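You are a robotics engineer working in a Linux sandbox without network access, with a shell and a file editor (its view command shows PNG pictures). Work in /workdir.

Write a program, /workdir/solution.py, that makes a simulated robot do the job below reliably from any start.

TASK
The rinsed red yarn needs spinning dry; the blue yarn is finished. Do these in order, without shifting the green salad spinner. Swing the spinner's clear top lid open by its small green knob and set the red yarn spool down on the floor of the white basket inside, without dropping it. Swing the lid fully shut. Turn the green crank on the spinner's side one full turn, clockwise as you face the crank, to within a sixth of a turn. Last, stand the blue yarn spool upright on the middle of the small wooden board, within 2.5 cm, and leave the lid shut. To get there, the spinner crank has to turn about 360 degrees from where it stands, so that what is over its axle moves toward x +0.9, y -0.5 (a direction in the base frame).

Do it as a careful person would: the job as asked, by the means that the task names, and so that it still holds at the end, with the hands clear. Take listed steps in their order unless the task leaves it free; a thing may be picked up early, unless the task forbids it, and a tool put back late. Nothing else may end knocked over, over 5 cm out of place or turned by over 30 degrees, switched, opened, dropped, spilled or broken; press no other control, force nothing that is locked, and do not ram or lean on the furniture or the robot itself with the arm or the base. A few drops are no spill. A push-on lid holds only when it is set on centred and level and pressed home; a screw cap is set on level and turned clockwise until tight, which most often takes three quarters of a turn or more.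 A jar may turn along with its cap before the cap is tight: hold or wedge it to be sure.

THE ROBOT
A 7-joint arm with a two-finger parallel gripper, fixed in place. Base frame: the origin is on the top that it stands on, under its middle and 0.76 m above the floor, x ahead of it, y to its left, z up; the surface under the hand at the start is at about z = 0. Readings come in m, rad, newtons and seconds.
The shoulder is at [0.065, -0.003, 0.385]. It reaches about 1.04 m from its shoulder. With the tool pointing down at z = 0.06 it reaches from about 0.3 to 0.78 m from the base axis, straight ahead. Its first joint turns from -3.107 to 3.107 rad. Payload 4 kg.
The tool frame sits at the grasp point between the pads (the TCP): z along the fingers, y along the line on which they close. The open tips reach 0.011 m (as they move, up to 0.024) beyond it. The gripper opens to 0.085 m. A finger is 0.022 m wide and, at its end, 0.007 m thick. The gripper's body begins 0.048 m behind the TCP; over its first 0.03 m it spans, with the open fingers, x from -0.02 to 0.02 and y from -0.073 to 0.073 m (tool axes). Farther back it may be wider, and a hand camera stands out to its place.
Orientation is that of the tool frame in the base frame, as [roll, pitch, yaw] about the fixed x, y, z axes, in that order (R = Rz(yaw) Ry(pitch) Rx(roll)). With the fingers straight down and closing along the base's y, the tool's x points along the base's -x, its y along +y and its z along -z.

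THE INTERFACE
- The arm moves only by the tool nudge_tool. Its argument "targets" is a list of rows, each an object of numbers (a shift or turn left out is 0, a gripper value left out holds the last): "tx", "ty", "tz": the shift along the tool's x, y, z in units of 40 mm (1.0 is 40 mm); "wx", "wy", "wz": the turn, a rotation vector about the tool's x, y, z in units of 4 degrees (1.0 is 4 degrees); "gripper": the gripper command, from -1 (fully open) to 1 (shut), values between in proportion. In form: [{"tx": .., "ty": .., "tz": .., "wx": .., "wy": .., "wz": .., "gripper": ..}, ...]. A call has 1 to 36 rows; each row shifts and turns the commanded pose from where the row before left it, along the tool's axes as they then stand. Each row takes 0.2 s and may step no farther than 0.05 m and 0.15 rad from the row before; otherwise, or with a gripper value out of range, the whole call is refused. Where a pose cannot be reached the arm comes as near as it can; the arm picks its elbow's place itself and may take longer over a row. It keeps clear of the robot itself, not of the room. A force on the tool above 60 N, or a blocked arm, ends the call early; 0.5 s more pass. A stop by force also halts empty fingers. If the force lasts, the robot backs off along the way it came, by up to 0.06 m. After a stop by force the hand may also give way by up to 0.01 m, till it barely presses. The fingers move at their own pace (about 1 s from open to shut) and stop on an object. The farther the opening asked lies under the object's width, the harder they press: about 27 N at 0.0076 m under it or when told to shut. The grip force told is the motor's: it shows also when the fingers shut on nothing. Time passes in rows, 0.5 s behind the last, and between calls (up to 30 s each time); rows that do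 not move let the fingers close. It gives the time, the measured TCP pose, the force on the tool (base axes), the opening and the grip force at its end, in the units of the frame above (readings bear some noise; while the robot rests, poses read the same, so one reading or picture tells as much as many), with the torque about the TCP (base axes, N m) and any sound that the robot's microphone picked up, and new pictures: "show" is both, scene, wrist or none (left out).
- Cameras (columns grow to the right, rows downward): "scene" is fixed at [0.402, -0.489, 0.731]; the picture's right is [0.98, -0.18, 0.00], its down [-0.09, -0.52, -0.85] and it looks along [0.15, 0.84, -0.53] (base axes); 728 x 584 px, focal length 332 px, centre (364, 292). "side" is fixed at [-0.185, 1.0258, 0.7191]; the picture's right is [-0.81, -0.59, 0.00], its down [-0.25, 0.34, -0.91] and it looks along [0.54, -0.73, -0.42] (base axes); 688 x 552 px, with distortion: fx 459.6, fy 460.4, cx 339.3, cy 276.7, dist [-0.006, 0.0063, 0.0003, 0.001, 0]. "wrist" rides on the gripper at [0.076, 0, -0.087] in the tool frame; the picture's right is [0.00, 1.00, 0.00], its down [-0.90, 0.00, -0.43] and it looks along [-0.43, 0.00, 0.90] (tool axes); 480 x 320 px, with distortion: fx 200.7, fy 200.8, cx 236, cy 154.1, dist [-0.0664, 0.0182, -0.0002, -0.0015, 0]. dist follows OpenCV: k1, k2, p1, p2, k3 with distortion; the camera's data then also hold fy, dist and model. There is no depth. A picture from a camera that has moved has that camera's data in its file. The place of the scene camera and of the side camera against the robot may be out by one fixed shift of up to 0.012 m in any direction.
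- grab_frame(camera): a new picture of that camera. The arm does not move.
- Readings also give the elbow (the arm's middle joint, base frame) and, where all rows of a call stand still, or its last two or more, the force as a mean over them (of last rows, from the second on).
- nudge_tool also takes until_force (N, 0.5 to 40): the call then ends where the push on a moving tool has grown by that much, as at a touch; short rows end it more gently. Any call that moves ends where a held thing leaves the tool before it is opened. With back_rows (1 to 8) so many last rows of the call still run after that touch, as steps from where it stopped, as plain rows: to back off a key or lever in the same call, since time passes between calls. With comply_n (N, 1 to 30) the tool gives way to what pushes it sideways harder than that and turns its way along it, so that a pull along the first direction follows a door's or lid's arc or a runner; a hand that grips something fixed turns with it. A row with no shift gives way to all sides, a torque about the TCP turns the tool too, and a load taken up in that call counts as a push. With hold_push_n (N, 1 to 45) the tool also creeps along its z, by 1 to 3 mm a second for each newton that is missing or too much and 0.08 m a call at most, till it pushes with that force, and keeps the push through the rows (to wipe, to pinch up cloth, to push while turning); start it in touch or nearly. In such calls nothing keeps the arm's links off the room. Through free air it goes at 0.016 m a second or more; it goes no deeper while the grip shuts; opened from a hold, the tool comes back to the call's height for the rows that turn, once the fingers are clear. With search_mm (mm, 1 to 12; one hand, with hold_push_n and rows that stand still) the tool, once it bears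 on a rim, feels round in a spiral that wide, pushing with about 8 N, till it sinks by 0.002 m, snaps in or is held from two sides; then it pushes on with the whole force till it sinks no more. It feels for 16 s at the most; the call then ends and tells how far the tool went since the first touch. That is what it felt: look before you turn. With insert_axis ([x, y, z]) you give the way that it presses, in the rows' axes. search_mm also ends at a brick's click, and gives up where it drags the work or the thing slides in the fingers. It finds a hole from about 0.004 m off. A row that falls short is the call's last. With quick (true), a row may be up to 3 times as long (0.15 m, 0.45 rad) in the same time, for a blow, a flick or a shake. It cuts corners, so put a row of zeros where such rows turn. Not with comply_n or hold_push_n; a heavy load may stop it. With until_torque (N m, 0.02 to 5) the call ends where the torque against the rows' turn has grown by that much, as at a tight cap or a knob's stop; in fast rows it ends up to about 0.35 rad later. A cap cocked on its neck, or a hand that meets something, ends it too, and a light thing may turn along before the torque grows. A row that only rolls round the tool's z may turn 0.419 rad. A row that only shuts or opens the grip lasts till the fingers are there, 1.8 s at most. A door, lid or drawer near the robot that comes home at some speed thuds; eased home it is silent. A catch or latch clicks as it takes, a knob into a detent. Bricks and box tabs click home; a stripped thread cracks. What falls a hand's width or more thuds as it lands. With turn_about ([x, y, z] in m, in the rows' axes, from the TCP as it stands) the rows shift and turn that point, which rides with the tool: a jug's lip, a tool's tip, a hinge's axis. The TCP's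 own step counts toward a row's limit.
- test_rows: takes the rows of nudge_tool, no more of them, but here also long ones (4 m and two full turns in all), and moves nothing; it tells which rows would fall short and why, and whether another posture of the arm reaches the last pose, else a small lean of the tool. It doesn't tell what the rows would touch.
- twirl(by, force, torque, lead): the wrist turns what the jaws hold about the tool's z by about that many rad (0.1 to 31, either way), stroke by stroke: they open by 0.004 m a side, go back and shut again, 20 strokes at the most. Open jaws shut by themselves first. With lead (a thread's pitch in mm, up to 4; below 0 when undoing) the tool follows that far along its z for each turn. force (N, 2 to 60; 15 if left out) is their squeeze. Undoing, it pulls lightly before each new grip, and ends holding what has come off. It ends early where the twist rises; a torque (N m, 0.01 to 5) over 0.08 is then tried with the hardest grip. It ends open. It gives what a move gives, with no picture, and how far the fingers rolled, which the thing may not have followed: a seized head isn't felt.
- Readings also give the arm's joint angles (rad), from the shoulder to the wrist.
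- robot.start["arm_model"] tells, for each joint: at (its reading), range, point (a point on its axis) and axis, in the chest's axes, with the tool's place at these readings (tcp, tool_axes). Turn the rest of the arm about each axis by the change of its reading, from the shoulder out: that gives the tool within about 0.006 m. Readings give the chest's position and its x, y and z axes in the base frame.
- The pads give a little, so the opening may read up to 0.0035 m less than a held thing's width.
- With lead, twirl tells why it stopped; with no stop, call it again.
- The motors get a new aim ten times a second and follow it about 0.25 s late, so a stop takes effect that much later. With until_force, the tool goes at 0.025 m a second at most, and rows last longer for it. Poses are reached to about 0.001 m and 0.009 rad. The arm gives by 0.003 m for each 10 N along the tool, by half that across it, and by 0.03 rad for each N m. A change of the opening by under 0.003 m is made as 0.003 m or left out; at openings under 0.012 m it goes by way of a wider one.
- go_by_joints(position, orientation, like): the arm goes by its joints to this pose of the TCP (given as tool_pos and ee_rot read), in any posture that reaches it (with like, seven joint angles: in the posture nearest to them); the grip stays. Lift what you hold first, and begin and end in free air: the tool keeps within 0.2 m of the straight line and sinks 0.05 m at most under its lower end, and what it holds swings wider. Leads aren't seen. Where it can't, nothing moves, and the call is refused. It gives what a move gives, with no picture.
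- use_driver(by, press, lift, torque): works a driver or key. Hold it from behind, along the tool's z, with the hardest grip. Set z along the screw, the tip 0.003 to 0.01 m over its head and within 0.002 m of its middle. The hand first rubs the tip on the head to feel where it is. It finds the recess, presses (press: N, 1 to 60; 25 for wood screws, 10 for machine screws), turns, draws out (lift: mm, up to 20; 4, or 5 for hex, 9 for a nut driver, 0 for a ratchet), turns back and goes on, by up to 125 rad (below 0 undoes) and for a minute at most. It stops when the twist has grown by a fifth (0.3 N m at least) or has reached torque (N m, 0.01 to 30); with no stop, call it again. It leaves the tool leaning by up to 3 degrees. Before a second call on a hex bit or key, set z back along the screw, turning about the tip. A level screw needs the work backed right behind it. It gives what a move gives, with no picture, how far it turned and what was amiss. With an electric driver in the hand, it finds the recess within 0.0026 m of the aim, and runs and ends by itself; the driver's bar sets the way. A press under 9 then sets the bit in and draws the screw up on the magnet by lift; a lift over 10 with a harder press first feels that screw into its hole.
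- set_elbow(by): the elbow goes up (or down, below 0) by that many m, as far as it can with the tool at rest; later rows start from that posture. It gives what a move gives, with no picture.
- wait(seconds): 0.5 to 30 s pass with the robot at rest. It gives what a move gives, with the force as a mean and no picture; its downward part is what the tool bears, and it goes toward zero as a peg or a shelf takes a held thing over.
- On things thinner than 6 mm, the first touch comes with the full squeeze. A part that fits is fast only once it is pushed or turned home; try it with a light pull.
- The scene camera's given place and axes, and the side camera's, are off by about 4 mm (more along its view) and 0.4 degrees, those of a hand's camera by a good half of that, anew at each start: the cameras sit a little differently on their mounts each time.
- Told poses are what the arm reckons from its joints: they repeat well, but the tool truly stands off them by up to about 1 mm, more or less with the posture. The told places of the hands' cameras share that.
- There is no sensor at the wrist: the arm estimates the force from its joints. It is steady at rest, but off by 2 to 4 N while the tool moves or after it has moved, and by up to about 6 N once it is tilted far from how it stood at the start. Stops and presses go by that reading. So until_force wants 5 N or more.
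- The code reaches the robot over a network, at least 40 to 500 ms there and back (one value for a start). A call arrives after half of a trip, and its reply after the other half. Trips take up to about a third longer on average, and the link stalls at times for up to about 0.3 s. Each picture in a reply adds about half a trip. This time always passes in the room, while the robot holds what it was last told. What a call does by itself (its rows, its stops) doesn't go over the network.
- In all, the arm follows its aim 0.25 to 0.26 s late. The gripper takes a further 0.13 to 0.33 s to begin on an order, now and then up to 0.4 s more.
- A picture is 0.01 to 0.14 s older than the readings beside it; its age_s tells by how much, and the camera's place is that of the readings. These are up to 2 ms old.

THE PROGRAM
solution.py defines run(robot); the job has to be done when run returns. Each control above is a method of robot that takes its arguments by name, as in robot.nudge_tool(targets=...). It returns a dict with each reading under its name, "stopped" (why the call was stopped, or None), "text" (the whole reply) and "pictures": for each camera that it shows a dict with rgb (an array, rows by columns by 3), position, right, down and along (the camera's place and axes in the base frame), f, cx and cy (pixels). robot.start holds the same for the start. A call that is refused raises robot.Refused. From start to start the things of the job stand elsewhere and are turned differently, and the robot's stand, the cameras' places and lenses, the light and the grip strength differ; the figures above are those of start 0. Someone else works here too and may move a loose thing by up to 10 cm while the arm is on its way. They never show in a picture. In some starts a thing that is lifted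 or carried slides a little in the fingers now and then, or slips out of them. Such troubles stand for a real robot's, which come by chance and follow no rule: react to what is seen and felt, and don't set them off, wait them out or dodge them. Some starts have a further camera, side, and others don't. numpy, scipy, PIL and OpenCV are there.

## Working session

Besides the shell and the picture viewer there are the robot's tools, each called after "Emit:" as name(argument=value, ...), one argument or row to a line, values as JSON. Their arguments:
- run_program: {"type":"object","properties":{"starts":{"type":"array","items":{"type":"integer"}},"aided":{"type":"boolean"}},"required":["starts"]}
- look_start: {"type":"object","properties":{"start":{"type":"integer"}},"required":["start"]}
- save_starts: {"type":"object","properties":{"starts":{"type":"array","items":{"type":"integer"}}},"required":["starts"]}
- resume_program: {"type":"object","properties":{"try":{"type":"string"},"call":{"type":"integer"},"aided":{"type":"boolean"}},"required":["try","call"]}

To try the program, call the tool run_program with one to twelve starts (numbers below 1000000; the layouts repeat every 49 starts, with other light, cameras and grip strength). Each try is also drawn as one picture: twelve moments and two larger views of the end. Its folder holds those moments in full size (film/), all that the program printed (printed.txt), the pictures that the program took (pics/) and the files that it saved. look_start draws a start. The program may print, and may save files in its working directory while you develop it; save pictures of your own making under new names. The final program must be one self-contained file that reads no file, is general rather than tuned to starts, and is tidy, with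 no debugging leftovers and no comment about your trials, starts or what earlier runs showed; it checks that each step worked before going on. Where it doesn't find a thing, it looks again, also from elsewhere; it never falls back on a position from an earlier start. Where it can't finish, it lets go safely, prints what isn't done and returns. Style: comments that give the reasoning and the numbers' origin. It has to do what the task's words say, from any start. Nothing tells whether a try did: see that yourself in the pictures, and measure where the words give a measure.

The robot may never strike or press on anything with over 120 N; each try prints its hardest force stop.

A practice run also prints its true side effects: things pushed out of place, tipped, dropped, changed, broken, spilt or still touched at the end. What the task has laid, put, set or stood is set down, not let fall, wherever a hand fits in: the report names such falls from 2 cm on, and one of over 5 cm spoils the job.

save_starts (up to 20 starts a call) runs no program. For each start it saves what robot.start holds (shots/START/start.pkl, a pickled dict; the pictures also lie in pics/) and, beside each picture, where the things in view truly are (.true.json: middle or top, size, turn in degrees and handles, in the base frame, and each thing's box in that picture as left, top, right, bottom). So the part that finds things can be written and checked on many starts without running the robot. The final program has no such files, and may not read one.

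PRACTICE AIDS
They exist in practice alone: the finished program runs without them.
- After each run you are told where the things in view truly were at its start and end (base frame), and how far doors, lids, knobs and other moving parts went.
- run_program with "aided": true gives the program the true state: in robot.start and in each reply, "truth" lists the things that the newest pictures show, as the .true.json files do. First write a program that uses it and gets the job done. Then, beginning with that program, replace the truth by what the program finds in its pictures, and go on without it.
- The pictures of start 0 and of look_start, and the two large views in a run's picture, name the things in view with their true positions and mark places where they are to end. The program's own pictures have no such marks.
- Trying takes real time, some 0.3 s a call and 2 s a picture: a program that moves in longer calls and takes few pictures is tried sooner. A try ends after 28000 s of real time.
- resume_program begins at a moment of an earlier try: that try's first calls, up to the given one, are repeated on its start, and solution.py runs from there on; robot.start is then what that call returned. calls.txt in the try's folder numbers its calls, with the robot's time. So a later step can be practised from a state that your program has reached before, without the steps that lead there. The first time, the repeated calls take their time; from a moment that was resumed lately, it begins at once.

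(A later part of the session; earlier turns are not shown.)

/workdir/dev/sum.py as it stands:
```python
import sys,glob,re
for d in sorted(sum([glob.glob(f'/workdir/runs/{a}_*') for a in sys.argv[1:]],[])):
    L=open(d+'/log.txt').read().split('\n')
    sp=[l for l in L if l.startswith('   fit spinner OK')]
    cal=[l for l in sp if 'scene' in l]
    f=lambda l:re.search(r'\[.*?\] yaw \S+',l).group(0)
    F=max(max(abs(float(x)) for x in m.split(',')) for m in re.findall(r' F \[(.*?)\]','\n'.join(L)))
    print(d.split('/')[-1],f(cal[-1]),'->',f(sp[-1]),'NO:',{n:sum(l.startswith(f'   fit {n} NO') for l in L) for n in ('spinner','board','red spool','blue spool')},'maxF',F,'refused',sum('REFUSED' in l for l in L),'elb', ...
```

Emit:
run_program(
  starts=[9800,9950,10150,10350,10500,10650,10800,11000,11200,11450,11650,11900],
)

```text
start 9800: the program ran to its end; ended at 436 s after 208 calls; force stops 0; side effects: none; picture: runs/032_start9800/film.png
truly, at the start (base frame, m): spinner lid middle [0.546, 0.037, 0.246], turned to -0.0 degrees (shut 0.0, open 95.0); yarn spool middle [0.399, 0.273, 0.045], turned 175.0 degrees; spinner crank middle [0.467, -0.118, 0.045], turned to -0.0 degrees (shut 0.0, open 360.0); yarn spool middle [0.62, 0.41, 0.045], turned -83.0 degrees; breakfast board middle [0.22, 0.535, 0.006], turned 134.0 degrees
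truly, at the end (base frame, m): spinner lid middle [0.547, 0.036, 0.246], turned to -0.0 degrees (shut 0.0, open 95.0); yarn spool middle [0.549, 0.037, 0.164], turned -129.0 degrees; spinner basket top [0.549, 0.035, 0.119], turned -104.0 degrees; spinner crank middle [0.465, -0.118, 0.045], turned to 362.3 degrees (shut 0.0, open 360.0); yarn spool middle [0.218, 0.538, 0.057], turned -167.0 degrees; breakfast board middle [0.22, 0.535, 0.006], turned 134.0 degrees
truly, parts that move: spinner lid turns from 0 (shut) to 95 (open) degrees: -0 at the start, -0 to 92.4 on the way, -0 at the end; spinner crank turns from 0 (shut) to 360 (open) degrees: -0 at the start, -0.4 to 362.3 on the way, 362.3 at the end; spinner basket turns from 0 (shut) to 360 (open) degrees: -0 at the start, -1 to 1426.8 on the way, 1426.8 at the end; spinner basket turns from 0 (shut) to 360 (open) degrees: -0 at the start, -0 to -0 on the way, -0 at the end; spinner basket turns from 0 (shut) to 360 (open) degrees: -0 at the start, -2.7 to -0 on the way, -2.7 at the end; spinner basket turns from 0 (shut) to 360 (open) degrees: 323.1 at the start, 323.1 to 1803.4 on the way, 1803.4 at the end; spinner basket turns from 0 (shut) to 360 (open) degrees: 1036.5 at the start, 1036.5 to 1426.6 on the way, 1426.6 at the end; spinner basket turns from 0 (shut) to 360 (open) degrees: 1426.8 at the start, 1426.8 to 1426.8 on the way, 1426.8 at the end
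All done.

start 9950: the program ran to its end; ended at 405 s after 195 calls; force stops 0; side effects: none; picture: runs/032_start9950/film.png
truly, at the start (base frame, m): spinner lid middle [0.354, -0.113, 0.246], turned to -0.0 degrees (shut 0.0, open 95.0); yarn spool middle [0.505, 0.184, 0.045], turned 156.0 degrees; spinner basket top [0.351, -0.112, 0.119], turned 84.0 degrees; spinner crank middle [0.369, 0.061, 0.045], turned to -0.0 degrees (shut 0.0, open 360.0); yarn spool middle [0.692, 0.109, 0.045], turned 75.0 degrees; breakfast board middle [0.66, 0.44, 0.006], turned 89.0 degrees
truly, at the end (base frame, m): spinner lid middle [0.356, -0.113, 0.246], turned to -0.0 degrees (shut 0.0, open 95.0); yarn spool middle [0.35, -0.117, 0.164], turned 87.0 degrees; spinner crank middle [0.368, 0.061, 0.045], turned to 360.3 degrees (shut 0.0, open 360.0); yarn spool middle [0.66, 0.444, 0.057], turned 42.0 degrees; breakfast board middle [0.66, 0.44, 0.006], turned 89.0 degrees
truly, parts that move: spinner lid turns from 0 (shut) to 95 (open) degrees: -0 at the start, -0 to 92.3 on the way, -0 at the end; spinner crank turns from 0 (shut) to 360 (open) degrees: -0 at the start, -0 to 360.3 on the way, 360.3 at the end; spinner basket turns from 0 (shut) to 360 (open) degrees: -0 at the start, -0 to -0 on the way, -0 at the end; spinner basket turns from 0 (shut) to 360 (open) degrees: -0 at the start, -0.1 to 2162.1 on the way, 2162.1 at the end; spinner basket turns from 0 (shut) to 360 (open) degrees: -0 at the start, -0.1 to -0 on the way, -0.1 at the end
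All done.

start 10150: the program ran to its end; ended at 381 s after 204 calls; force stops 0; side effects: none; picture: runs/032_start10150/film.png
truly, at the start (base frame, m): spinner lid middle [0.443, 0.219, 0.246], turned to -0.0 degrees (shut 0.0, open 95.0); yarn spool middle [0.656, 0.099, 0.045], turned -69.0 degrees; spinner basket top [0.442, 0.221, 0.119], turned 31.0 degrees; spinner crank middle [0.591, 0.312, 0.045], turned to -0.0 degrees (shut 0.0, open 360.0); yarn spool middle [0.464, -0.181, 0.045], turned 124.0 degrees; breakfast board middle [0.735, -0.109, 0.006], turned -29.0 degrees
truly, at the end (base frame, m): spinner lid middle [0.444, 0.22, 0.246], turned to -0.0 degrees (shut 0.0, open 95.0); yarn spool middle [0.446, 0.219, 0.164], turned -46.0 degrees; spinner crank middle [0.591, 0.313, 0.045], turned to 359.2 degrees (shut 0.0, open 360.0); yarn spool middle [0.733, -0.11, 0.057], turned 9.0 degrees; breakfast board middle [0.735, -0.109, 0.006], turned -29.0 degrees
truly, parts that move: spinner lid turns from 0 (shut) to 95 (open) degrees: -0 at the start, -0 to 91.9 on the way, -0 at the end; spinner crank turns from 0 (shut) to 360 (open) degrees: -0 at the start, -0 to 359.2 on the way, 359.2 at the end; spinner basket turns from 0 (shut) to 360 (open) degrees: -0 at the start, -0 to -0 on the way, -0 at the end; spinner basket turns from 0 (shut) to 360 (open) degrees: -0 at the start, -0 to 2155.4 on the way, 2155.3 at the end; spinner basket turns from 0 (shut) to 360 (open) degrees: -0 at the start, -0 to 1.4 on the way, 1.3 at the end; spinner basket turns from 0 (shut) to 360 (open) degrees: 1.3 at the start, 1.3 to 1.3 on the way, 1.3 at the end; spinner basket turns from 0 (shut) to 360 (open) degrees: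 342.3 at the start, 342.3 to 343.3 on the way, 343.3 at the end; spinner basket turns from 0 (shut) to 360 (open) degrees: 709.6 at the start, 709.6 to 709.6 on the way, 709.6 at the end
All done.

start 10350: the program ran to its end; ended at 523 s after 218 calls; force stops 0; side effects: none; picture: runs/032_start10350/film.png
truly, at the start (base frame, m): spinner lid middle [0.44, 0.081, 0.246], turned to -0.0 degrees (shut 0.0, open 95.0); yarn spool middle [0.504, 0.34, 0.045], turned -156.0 degrees; spinner crank middle [0.593, -0.002, 0.045], turned to -0.0 degrees (shut 0.0, open 360.0); yarn spool middle [0.805, 0.11, 0.045], turned -25.0 degrees; breakfast board middle [0.695, 0.531, 0.006], turned 106.0 degrees
truly, at the end (base frame, m): spinner lid middle [0.441, 0.081, 0.246], turned to -0.0 degrees (shut 0.0, open 95.0); yarn spool middle [0.439, 0.089, 0.164], turned 41.0 degrees; spinner crank middle [0.595, -0.001, 0.045], turned to 360.3 degrees (shut 0.0, open 360.0); yarn spool middle [0.691, 0.534, 0.057], turned 47.0 degrees; breakfast board middle [0.695, 0.531, 0.006], turned 106.0 degrees
truly, parts that move: spinner lid turns from 0 (shut) to 95 (open) degrees: -0 at the start, -0 to 92.6 on the way, -0 at the end; spinner crank turns from 0 (shut) to 360 (open) degrees: -0 at the start, -0.1 to 360.4 on the way, 360.3 at the end; spinner basket turns from 0 (shut) to 360 (open) degrees: -0 at the start, -0 to -0 on the way, -0 at the end; spinner basket turns from 0 (shut) to 360 (open) degrees: -0 at the start, -0 to 2161.7 on the way, 2161.7 at the end; spinner basket turns from 0 (shut) to 360 (open) degrees: -0 at the start, -0 to 1431.4 on the way, 1431 at the end; spinner basket turns from 0 (shut) to 360 (open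) degrees: -0.4 at the start, -0.4 to 2162.3 on the way, 2161.7 at the end; spinner basket turns from 0 (shut) to 360 (open) degrees: 711.8 at the start, 711.8 to 712.6 on the way, 712.6 at the end
All done.

start 10500: the program ran to its end; ended at 451 s after 215 calls; force stops 0; side effects: none; picture: runs/032_start10500/film.png
truly, at the start (base frame, m): spinner lid middle [0.732, 0.341, 0.246], turned to -0.0 degrees (shut 0.0, open 95.0); yarn spool middle [0.604, 0.023, 0.045], turned -147.0 degrees; spinner crank middle [0.577, 0.261, 0.045], turned to -0.0 degrees (shut 0.0, open 360.0); yarn spool middle [0.351, 0.222, 0.045], turned 163.0 degrees; breakfast board middle [0.374, -0.134, 0.006], turned 30.0 degrees
truly, at the end (base frame, m): spinner lid middle [0.73, 0.343, 0.246], turned to -0.0 degrees (shut 0.0, open 95.0); yarn spool middle [0.735, 0.347, 0.164], turned 134.0 degrees; spinner crank middle [0.576, 0.262, 0.045], turned to 360.4 degrees (shut 0.0, open 360.0); yarn spool middle [0.375, -0.134, 0.057], turned 160.0 degrees; breakfast board middle [0.374, -0.134, 0.006], turned 30.0 degrees
truly, parts that move: spinner lid turns from 0 (shut) to 95 (open) degrees: -0 at the start, -0 to 91.9 on the way, -0 at the end; spinner crank turns from 0 (shut) to 360 (open) degrees: -0 at the start, -0.2 to 360.4 on the way, 360.4 at the end; spinner basket turns from 0 (shut) to 360 (open) degrees: -0 at the start, -1 to 2162.6 on the way, 2162.5 at the end; spinner basket turns from 0 (shut) to 360 (open) degrees: -0 at the start, -1 to -0 on the way, -1 at the end; spinner basket turns from 0 (shut) to 360 (open) degrees: -1 at the start, -1 to -1 on the way, -1 at the end; spinner basket turns from 0 (shut) to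 360 (open) degrees: 1442 at the start, 1442 to 1811.3 on the way, 1811.3 at the end
All done.

start 10650: the program ran to its end; ended at 460 s after 212 calls; force stops 0; side effects: none; picture: runs/032_start10650/film.png
truly, at the start (base frame, m): spinner lid middle [0.434, 0.016, 0.246], turned to -0.0 degrees (shut 0.0, open 95.0); yarn spool middle [0.672, -0.303, 0.045], turned -31.0 degrees; spinner basket top [0.433, 0.019, 0.119], turned 25.0 degrees; spinner crank middle [0.591, 0.092, 0.045], turned to -0.0 degrees (shut 0.0, open 360.0); yarn spool middle [0.297, -0.36, 0.045], turned 151.0 degrees; breakfast board middle [0.699, -0.464, 0.006], turned -38.0 degrees
truly, at the end (base frame, m): spinner lid middle [0.433, 0.017, 0.246], turned to -0.0 degrees (shut 0.0, open 95.0); yarn spool middle [0.434, 0.022, 0.164], turned 128.0 degrees; spinner basket top [0.432, 0.019, 0.119], turned 37.0 degrees; spinner crank middle [0.59, 0.093, 0.045], turned to 361.9 degrees (shut 0.0, open 360.0); yarn spool middle [0.701, -0.464, 0.057], turned -72.0 degrees; breakfast board middle [0.699, -0.464, 0.006], turned -38.0 degrees
truly, parts that move: spinner lid turns from 0 (shut) to 95 (open) degrees: -0 at the start, -0 to 91.9 on the way, -0 at the end; spinner crank turns from 0 (shut) to 360 (open) degrees: -0 at the start, -0.1 to 361.9 on the way, 361.9 at the end; spinner basket turns from 0 (shut) to 360 (open) degrees: -0 at the start, -0 to -0 on the way, 0 at the end; spinner basket turns from 0 (shut) to 360 (open) degrees: 0 at the start, 0 to 1440.7 on the way, 1440.7 at the end; spinner basket turns from 0 (shut) to 360 (open) degrees: 0 at the start, -0.1 to 0 on the way, -0.1 at the end; spinner basket turns from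 0 (shut) to 360 (open) degrees: 0 at the start, -0.1 to 2171.4 on the way, 2171.4 at the end; spinner basket turns from 0 (shut) to 360 (open) degrees: -0.1 at the start, -0.6 to -0.1 on the way, -0.6 at the end; spinner basket turns from 0 (shut) to 360 (open) degrees: 341 at the start, 341 to 1085.7 on the way, 1085.7 at the end
All done.

start 10800: the program ran to its end; ended at 424 s after 206 calls; force stops 0; side effects: none; picture: runs/032_start10800/film.png
truly, at the start (base frame, m): spinner lid middle [0.48, 0.06, 0.246], turned to -0.0 degrees (shut 0.0, open 95.0); yarn spool middle [0.747, -0.08, 0.045], turned 58.0 degrees; spinner basket top [0.477, 0.061, 0.119], turned 56.0 degrees; spinner crank middle [0.575, 0.206, 0.045], turned to -0.0 degrees (shut 0.0, open 360.0); yarn spool middle [0.686, -0.168, 0.045], turned 60.0 degrees; breakfast board middle [0.888, 0.013, 0.006], turned 106.0 degrees
truly, at the end (base frame, m): spinner lid middle [0.478, 0.061, 0.246], turned to -0.0 degrees (shut 0.0, open 95.0); yarn spool middle [0.475, 0.064, 0.164], turned 137.0 degrees; spinner basket top [0.475, 0.062, 0.119], turned 47.0 degrees; spinner crank middle [0.573, 0.207, 0.045], turned to 358.5 degrees (shut 0.0, open 360.0); yarn spool middle [0.889, 0.013, 0.057], turned 170.0 degrees; breakfast board middle [0.888, 0.013, 0.006], turned 106.0 degrees; spinner basket middle [0.475, 0.062, 0.146], turned to 2151.3 degrees (shut 0.0, open 360.0); salad spinner middle [0.475, 0.066, 0.125], turned 56.0 degrees
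truly, parts that move: spinner lid turns from 0 (shut) to 95 (open) degrees: -0 at the start, -0 to 92.6 on the way, -0 at the end; spinner crank turns from 0 (shut) to 360 (open) degrees: -0 at the start, -0.3 to 358.5 on the way, 358.5 at the end; spinner basket turns from 0 (shut) to 360 (open) degrees: -0 at the start, -0 to -0 on the way, -0 at the end; spinner basket turns from 0 (shut) to 360 (open) degrees: 0 at the start, -1.7 to 2151.3 on the way, 2151.3 at the end; spinner basket turns from 0 (shut) to 360 (open) degrees: 0 at the start, -1.4 to 0 on the way, -1.4 at the end; spinner basket turns from 0 (shut) to 360 (open) degrees: -1.4 at the start, -1.4 to 349.1 on the way, 344.5 at the end; spinner basket turns from 0 (shut) to 360 (open) degrees: 680.2 at the start, 680.2 to 1068.1 on the way, 1068.1 at the end; spinner basket turns from 0 (shut) to 360 (open) degrees: 1411.2 at the start, 1411.2 to 1411.2 on the way, 1411.2 at the end
All done.

start 11000: the program ran to its end; ended at 429 s after 207 calls; force stops 0; side effects: none; picture: runs/032_start11000/film.png
truly, at the start (base frame, m): spinner lid middle [0.569, 0.293, 0.246], turned to -0.0 degrees (shut 0.0, open 95.0); yarn spool middle [0.805, 0.128, 0.045], turned -13.0 degrees; spinner basket top [0.569, 0.29, 0.119], turned -175.0 degrees; spinner crank middle [0.395, 0.276, 0.045], turned to -0.0 degrees (shut 0.0, open 360.0); yarn spool middle [0.696, -0.036, 0.045], turned 147.0 degrees; breakfast board middle [0.919, 0.006, 0.006], turned 118.0 degrees
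truly, at the end (base frame, m): spinner lid middle [0.571, 0.293, 0.246], turned to -0.0 degrees (shut 0.0, open 95.0); yarn spool middle [0.581, 0.279, 0.164], turned -135.0 degrees; spinner basket top [0.572, 0.29, 0.119], turned -161.0 degrees; spinner crank middle [0.398, 0.277, 0.045], turned to 362.4 degrees (shut 0.0, open 360.0); yarn spool middle [0.919, 0.008, 0.057], turned 73.0 degrees; breakfast board middle [0.919, 0.006, 0.006], turned 118.0 degrees
truly, parts that move: spinner lid turns from 0 (shut) to 95 (open) degrees: -0 at the start, -0 to 92.1 on the way, -0 at the end; spinner crank turns from 0 (shut) to 360 (open) degrees: -0 at the start, -0.5 to 362.5 on the way, 362.4 at the end; spinner basket turns from 0 (shut) to 360 (open) degrees: -0 at the start, -0 to -0 on the way, -0 at the end; spinner basket turns from 0 (shut) to 360 (open) degrees: 0 at the start, -2.7 to 0 on the way, -2.7 at the end; spinner basket turns from 0 (shut) to 360 (open) degrees: -0 at the start, -2.7 to 2174.3 on the way, 2174.3 at the end; spinner basket turns from 0 (shut) to 360 (open) degrees: 360.6 at the start, 360.3 to 718 on the way, 714.5 at the end; spinner basket turns from 0 (shut) to 360 (open) degrees: 1043.9 at the start, 1043.9 to 1069.8 on the way, 1069.8 at the end; spinner basket turns from 0 (shut) to 360 (open) degrees: 1410.1 at the start, 1410.1 to 2174.8 on the way, 2174.3 at the end
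All done.

start 11200: the program ran to its end; ended at 418 s after 215 calls; force stops 0; side effects: none; picture: runs/032_start11200/film.png
truly, at the start (base frame, m): spinner lid middle [0.52, 0.06, 0.246], turned to -0.0 degrees (shut 0.0, open 95.0); yarn spool middle [0.412, 0.307, 0.045], turned -135.0 degrees; spinner crank middle [0.649, -0.057, 0.045], turned to -0.0 degrees (shut 0.0, open 360.0); yarn spool middle [0.699, 0.167, 0.045], turned 146.0 degrees; breakfast board middle [0.541, 0.61, 0.006], turned 8.0 degrees
truly, at the end (base frame, m): spinner lid middle [0.52, 0.06, 0.246], turned to -0.0 degrees (shut 0.0, open 95.0); yarn spool middle [0.522, 0.064, 0.164], turned -100.0 degrees; spinner crank middle [0.65, -0.057, 0.045], turned to 360.8 degrees (shut 0.0, open 360.0); yarn spool middle [0.539, 0.612, 0.057], turned -99.0 degrees; breakfast board middle [0.541, 0.61, 0.006], turned 8.0 degrees
truly, parts that move: spinner lid turns from 0 (shut) to 95 (open) degrees: -0 at the start, -0 to 93.3 on the way, -0 at the end; spinner crank turns from 0 (shut) to 360 (open) degrees: -0 at the start, -0.1 to 360.8 on the way, 360.8 at the end; spinner basket turns from 0 (shut) to 360 (open) degrees: -0 at the start, -0.8 to 2165 on the way, 2165 at the end; spinner basket turns from 0 (shut) to 360 (open) degrees: -0 at the start, -0.8 to 2165 on the way, 2165 at the end; spinner basket turns from 0 (shut) to 360 (open) degrees: 366.3 at the start, 364.8 to 705.9 on the way, 705.9 at the end; spinner basket turns from 0 (shut) to 360 (open) degrees: 1054.1 at the start, 1054.1 to 1452.7 on the way, 1452.7 at the end; spinner basket turns from 0 (shut) to 360 (open) degrees: 1794 at the start, 1794 to 1820.4 on the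 way, 1819.2 at the end
All done.

start 11450: the program ran to its end; ended at 415 s after 203 calls; force stops 0; side effects: none; picture: runs/032_start11450/film.png
truly, at the start (base frame, m): spinner lid middle [0.308, 0.203, 0.246], turned to -0.0 degrees (shut 0.0, open 95.0); yarn spool middle [0.607, 0.091, 0.045], turned 42.0 degrees; spinner basket top [0.306, 0.202, 0.119], turned 106.0 degrees; spinner crank middle [0.258, 0.37, 0.045], turned to -0.0 degrees (shut 0.0, open 360.0); yarn spool middle [0.531, -0.146, 0.045], turned -151.0 degrees; breakfast board middle [0.826, 0.078, 0.006], turned 96.0 degrees
truly, at the end (base frame, m): spinner lid middle [0.31, 0.203, 0.246], turned to -0.0 degrees (shut 0.0, open 95.0); yarn spool middle [0.306, 0.203, 0.164], turned 105.0 degrees; spinner basket top [0.307, 0.202, 0.119], turned 96.0 degrees; spinner crank middle [0.257, 0.369, 0.045], turned to 358.2 degrees (shut 0.0, open 360.0); yarn spool middle [0.828, 0.078, 0.057], turned -49.0 degrees; breakfast board middle [0.826, 0.078, 0.006], turned 96.0 degrees
truly, parts that move: spinner lid turns from 0 (shut) to 95 (open) degrees: -0 at the start, -0 to 91.9 on the way, -0 at the end; spinner crank turns from 0 (shut) to 360 (open) degrees: -0 at the start, -0 to 358.2 on the way, 358.2 at the end; spinner basket turns from 0 (shut) to 360 (open) degrees: -0 at the start, -0 to -0 on the way, -0 at the end; spinner basket turns from 0 (shut) to 360 (open) degrees: -0 at the start, -0 to -0 on the way, -0 at the end; spinner basket turns from 0 (shut) to 360 (open) degrees: -0 at the start, -0.1 to -0 on the way, -0.1 at the end; spinner basket turns from 0 (shut) to 360 (open) degrees: -0.1 at the start, -0.1 to -0.1 on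 the way, -0.1 at the end; spinner basket turns from 0 (shut) to 360 (open) degrees: -0.1 at the start, -0.1 to -0.1 on the way, -0.1 at the end; spinner basket turns from 0 (shut) to 360 (open) degrees: -0.1 at the start, -0.1 to -0.1 on the way, -0.1 at the end
All done.

start 11650: the program ran to its end; ended at 450 s after 220 calls; force stops 0; side effects: none; picture: runs/032_start11650/film.png
truly, at the start (base frame, m): spinner lid middle [0.367, 0.693, 0.246], turned to -0.0 degrees (shut 0.0, open 95.0); yarn spool middle [0.632, 0.369, 0.045], turned 80.0 degrees; spinner basket top [0.369, 0.691, 0.119], turned -133.0 degrees; spinner crank middle [0.25, 0.564, 0.045], turned to -0.0 degrees (shut 0.0, open 360.0); yarn spool middle [0.317, 0.348, 0.045], turned 29.0 degrees; breakfast board middle [0.618, 0.243, 0.006], turned 79.0 degrees
truly, at the end (base frame, m): spinner lid middle [0.367, 0.696, 0.246], turned to -0.0 degrees (shut 0.0, open 95.0); yarn spool middle [0.366, 0.691, 0.164], turned 43.0 degrees; spinner basket top [0.369, 0.694, 0.119], turned -132.0 degrees; spinner crank middle [0.248, 0.568, 0.045], turned to 360.4 degrees (shut 0.0, open 360.0); yarn spool middle [0.618, 0.245, 0.057], turned 88.0 degrees; breakfast board middle [0.618, 0.243, 0.006], turned 79.0 degrees; spinner basket middle [0.369, 0.694, 0.146], turned to 2162.2 degrees (shut 0.0, open 360.0)
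truly, parts that move: spinner lid turns from 0 (shut) to 95 (open) degrees: -0 at the start, -0 to 92.5 on the way, -0 at the end; spinner crank turns from 0 (shut) to 360 (open) degrees: -0 at the start, -0.2 to 360.4 on the way, 360.4 at the end; spinner basket turns from 0 (shut) to 360 (open) degrees: -0 at the start, -0.5 to 1074.4 on the way, 1071.4 at the end; spinner basket turns from 0 (shut) to 360 (open) degrees: -0 at the start, -1 to -0 on the way, -0.5 at the end; spinner basket turns from 0 (shut) to 360 (open) degrees: -0.5 at the start, -0.5 to 2162.2 on the way, 2162.2 at the end; spinner basket turns from 0 (shut) to 360 (open) degrees: 1414.5 at the start, 1414.5 to 1414.5 on the way, 1414.5 at the end; spinner basket turns from 0 (shut) to 360 (open) degrees: 1440.7 at the start, 1440.7 to 1447.4 on the way, 1447.4 at the end; spinner basket turns from 0 (shut) to 360 (open) degrees: 2162.2 at the start, 2162.2 to 2162.2 on the way, 2162.2 at the end
All done.

start 11900: the program ran to its end; ended at 379 s after 200 calls; force stops 0; side effects: none; picture: runs/032_start11900/film.png
truly, at the start (base frame, m): spinner lid middle [0.475, 0.234, 0.246], turned to -0.0 degrees (shut 0.0, open 95.0); yarn spool middle [0.688, -0.083, 0.045], turned -73.0 degrees; spinner basket top [0.473, 0.232, 0.119], turned 134.0 degrees; spinner crank middle [0.352, 0.358, 0.045], turned to -0.0 degrees (shut 0.0, open 360.0); yarn spool middle [0.344, -0.152, 0.045], turned 35.0 degrees; breakfast board middle [0.629, -0.372, 0.006], turned 96.0 degrees
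truly, at the end (base frame, m): spinner lid middle [0.475, 0.234, 0.246], turned to -0.0 degrees (shut 0.0, open 95.0); yarn spool middle [0.475, 0.234, 0.164], turned -75.0 degrees; spinner basket top [0.473, 0.232, 0.119], turned 142.0 degrees; spinner crank middle [0.354, 0.359, 0.045], turned to 361.4 degrees (shut 0.0, open 360.0); yarn spool middle [0.629, -0.37, 0.057], turned 156.0 degrees; breakfast board middle [0.629, -0.372, 0.006], turned 96.0 degrees
truly, parts that move: spinner lid turns from 0 (shut) to 95 (open) degrees: -0 at the start, -0 to 92.2 on the way, -0 at the end; spinner crank turns from 0 (shut) to 360 (open) degrees: -0 at the start, -0.5 to 361.4 on the way, 361.4 at the end; spinner basket turns from 0 (shut) to 360 (open) degrees: -0 at the start, -0.5 to 2168.6 on the way, 2168.6 at the end; spinner basket turns from 0 (shut) to 360 (open) degrees: -0.5 at the start, -3 to 351.7 on the way, 350.1 at the end; spinner basket turns from 0 (shut) to 360 (open) degrees: 685.9 at the start, 685.9 to 712.5 on the way, 712.5 at the end; spinner basket turns from 0 (shut) to 360 (open) degrees: 711.4 at the start, 711.4 to 1079.1 on the way, 1079.1 at the end; spinner basket turns from 0 (shut) to 360 (open) degrees: 1408.6 at the start, 1408.6 to 1434 on the way, 1434 at the end; spinner basket turns from 0 (shut) to 360 (open) degrees: 1776.2 at the start, 1776.2 to 1801.3 on the way, 1799 at the end
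All done.
```

```bash
cd /workdir; python dev/sum.py 032 | cut -d' ' -f1,12- | sed 's/.*NO:/NO:/' ; grep -H "heard" runs/032*/log.txt | cut -c1-110,160-230
```

```text
NO: {'spinner': 0, 'board': 0, 'red spool': 0, 'blue spool': 0} maxF 7.3 refused 0 elb 0.014 lookouts 0 cpu 59.0
NO: {'spinner': 0, 'board': 0, 'red spool': 0, 'blue spool': 0} maxF 13.6 refused 2 elb 0.012 lookouts 0 cpu 57.9
NO: {'spinner': 0, 'board': 0, 'red spool': 0, 'blue spool': 0} maxF 9.1 refused 3 elb 0.014 lookouts 0 cpu 56.8
NO: {'spinner': 0, 'board': 0, 'red spool': 3, 'blue spool': 0} maxF 7.7 refused 0 elb 0.017 lookouts 0 cpu 60.6
NO: {'spinner': 0, 'board': 0, 'red spool': 0, 'blue spool': 0} maxF 6.8 refused 0 elb 0.011 lookouts 0 cpu 55.2
NO: {'spinner': 0, 'board': 0, 'red spool': 0, 'blue spool': 0} maxF 7.9 refused 1 elb 0.011 lookouts 0 cpu 55.0
NO: {'spinner': 0, 'board': 0, 'red spool': 0, 'blue spool': 0} maxF 4.3 refused 0 elb 0.015 lookouts 0 cpu 54.7
NO: {'spinner': 0, 'board': 0, 'red spool': 0, 'blue spool': 0} maxF 7.5 refused 0 elb 0.011 lookouts 0 cpu 56.8
NO: {'spinner': 0, 'board': 0, 'red spool': 0, 'blue spool': 0} maxF 4.7 refused 2 elb 0.019 lookouts 0 cpu 56.2
NO: {'spinner': 0, 'board': 0, 'red spool': 0, 'blue spool': 0} maxF 5.2 refused 0 elb 0.007 lookouts 0 cpu 55.4
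NO: {'spinner': 0, 'board': 0, 'red spool': 0, 'blue spool': 0} maxF 7.5 refused 0 elb 0.008 lookouts 0 cpu 56.9
NO: {'spinner': 0, 'board': 0, 'red spool': 0, 'blue spool': 0} maxF 8.7 refused 1 elb 0.009 lookouts 0 cpu 57.8
runs/032_start10650/log.txt:98 swing_lid/swing nudge 1 t 231.2 [0.4734, -0.0614, 0.2838] F [-0.1, 0.5, -0.4] o, 1.094, 1.101] elb 0.000  ['heard: thud']
```

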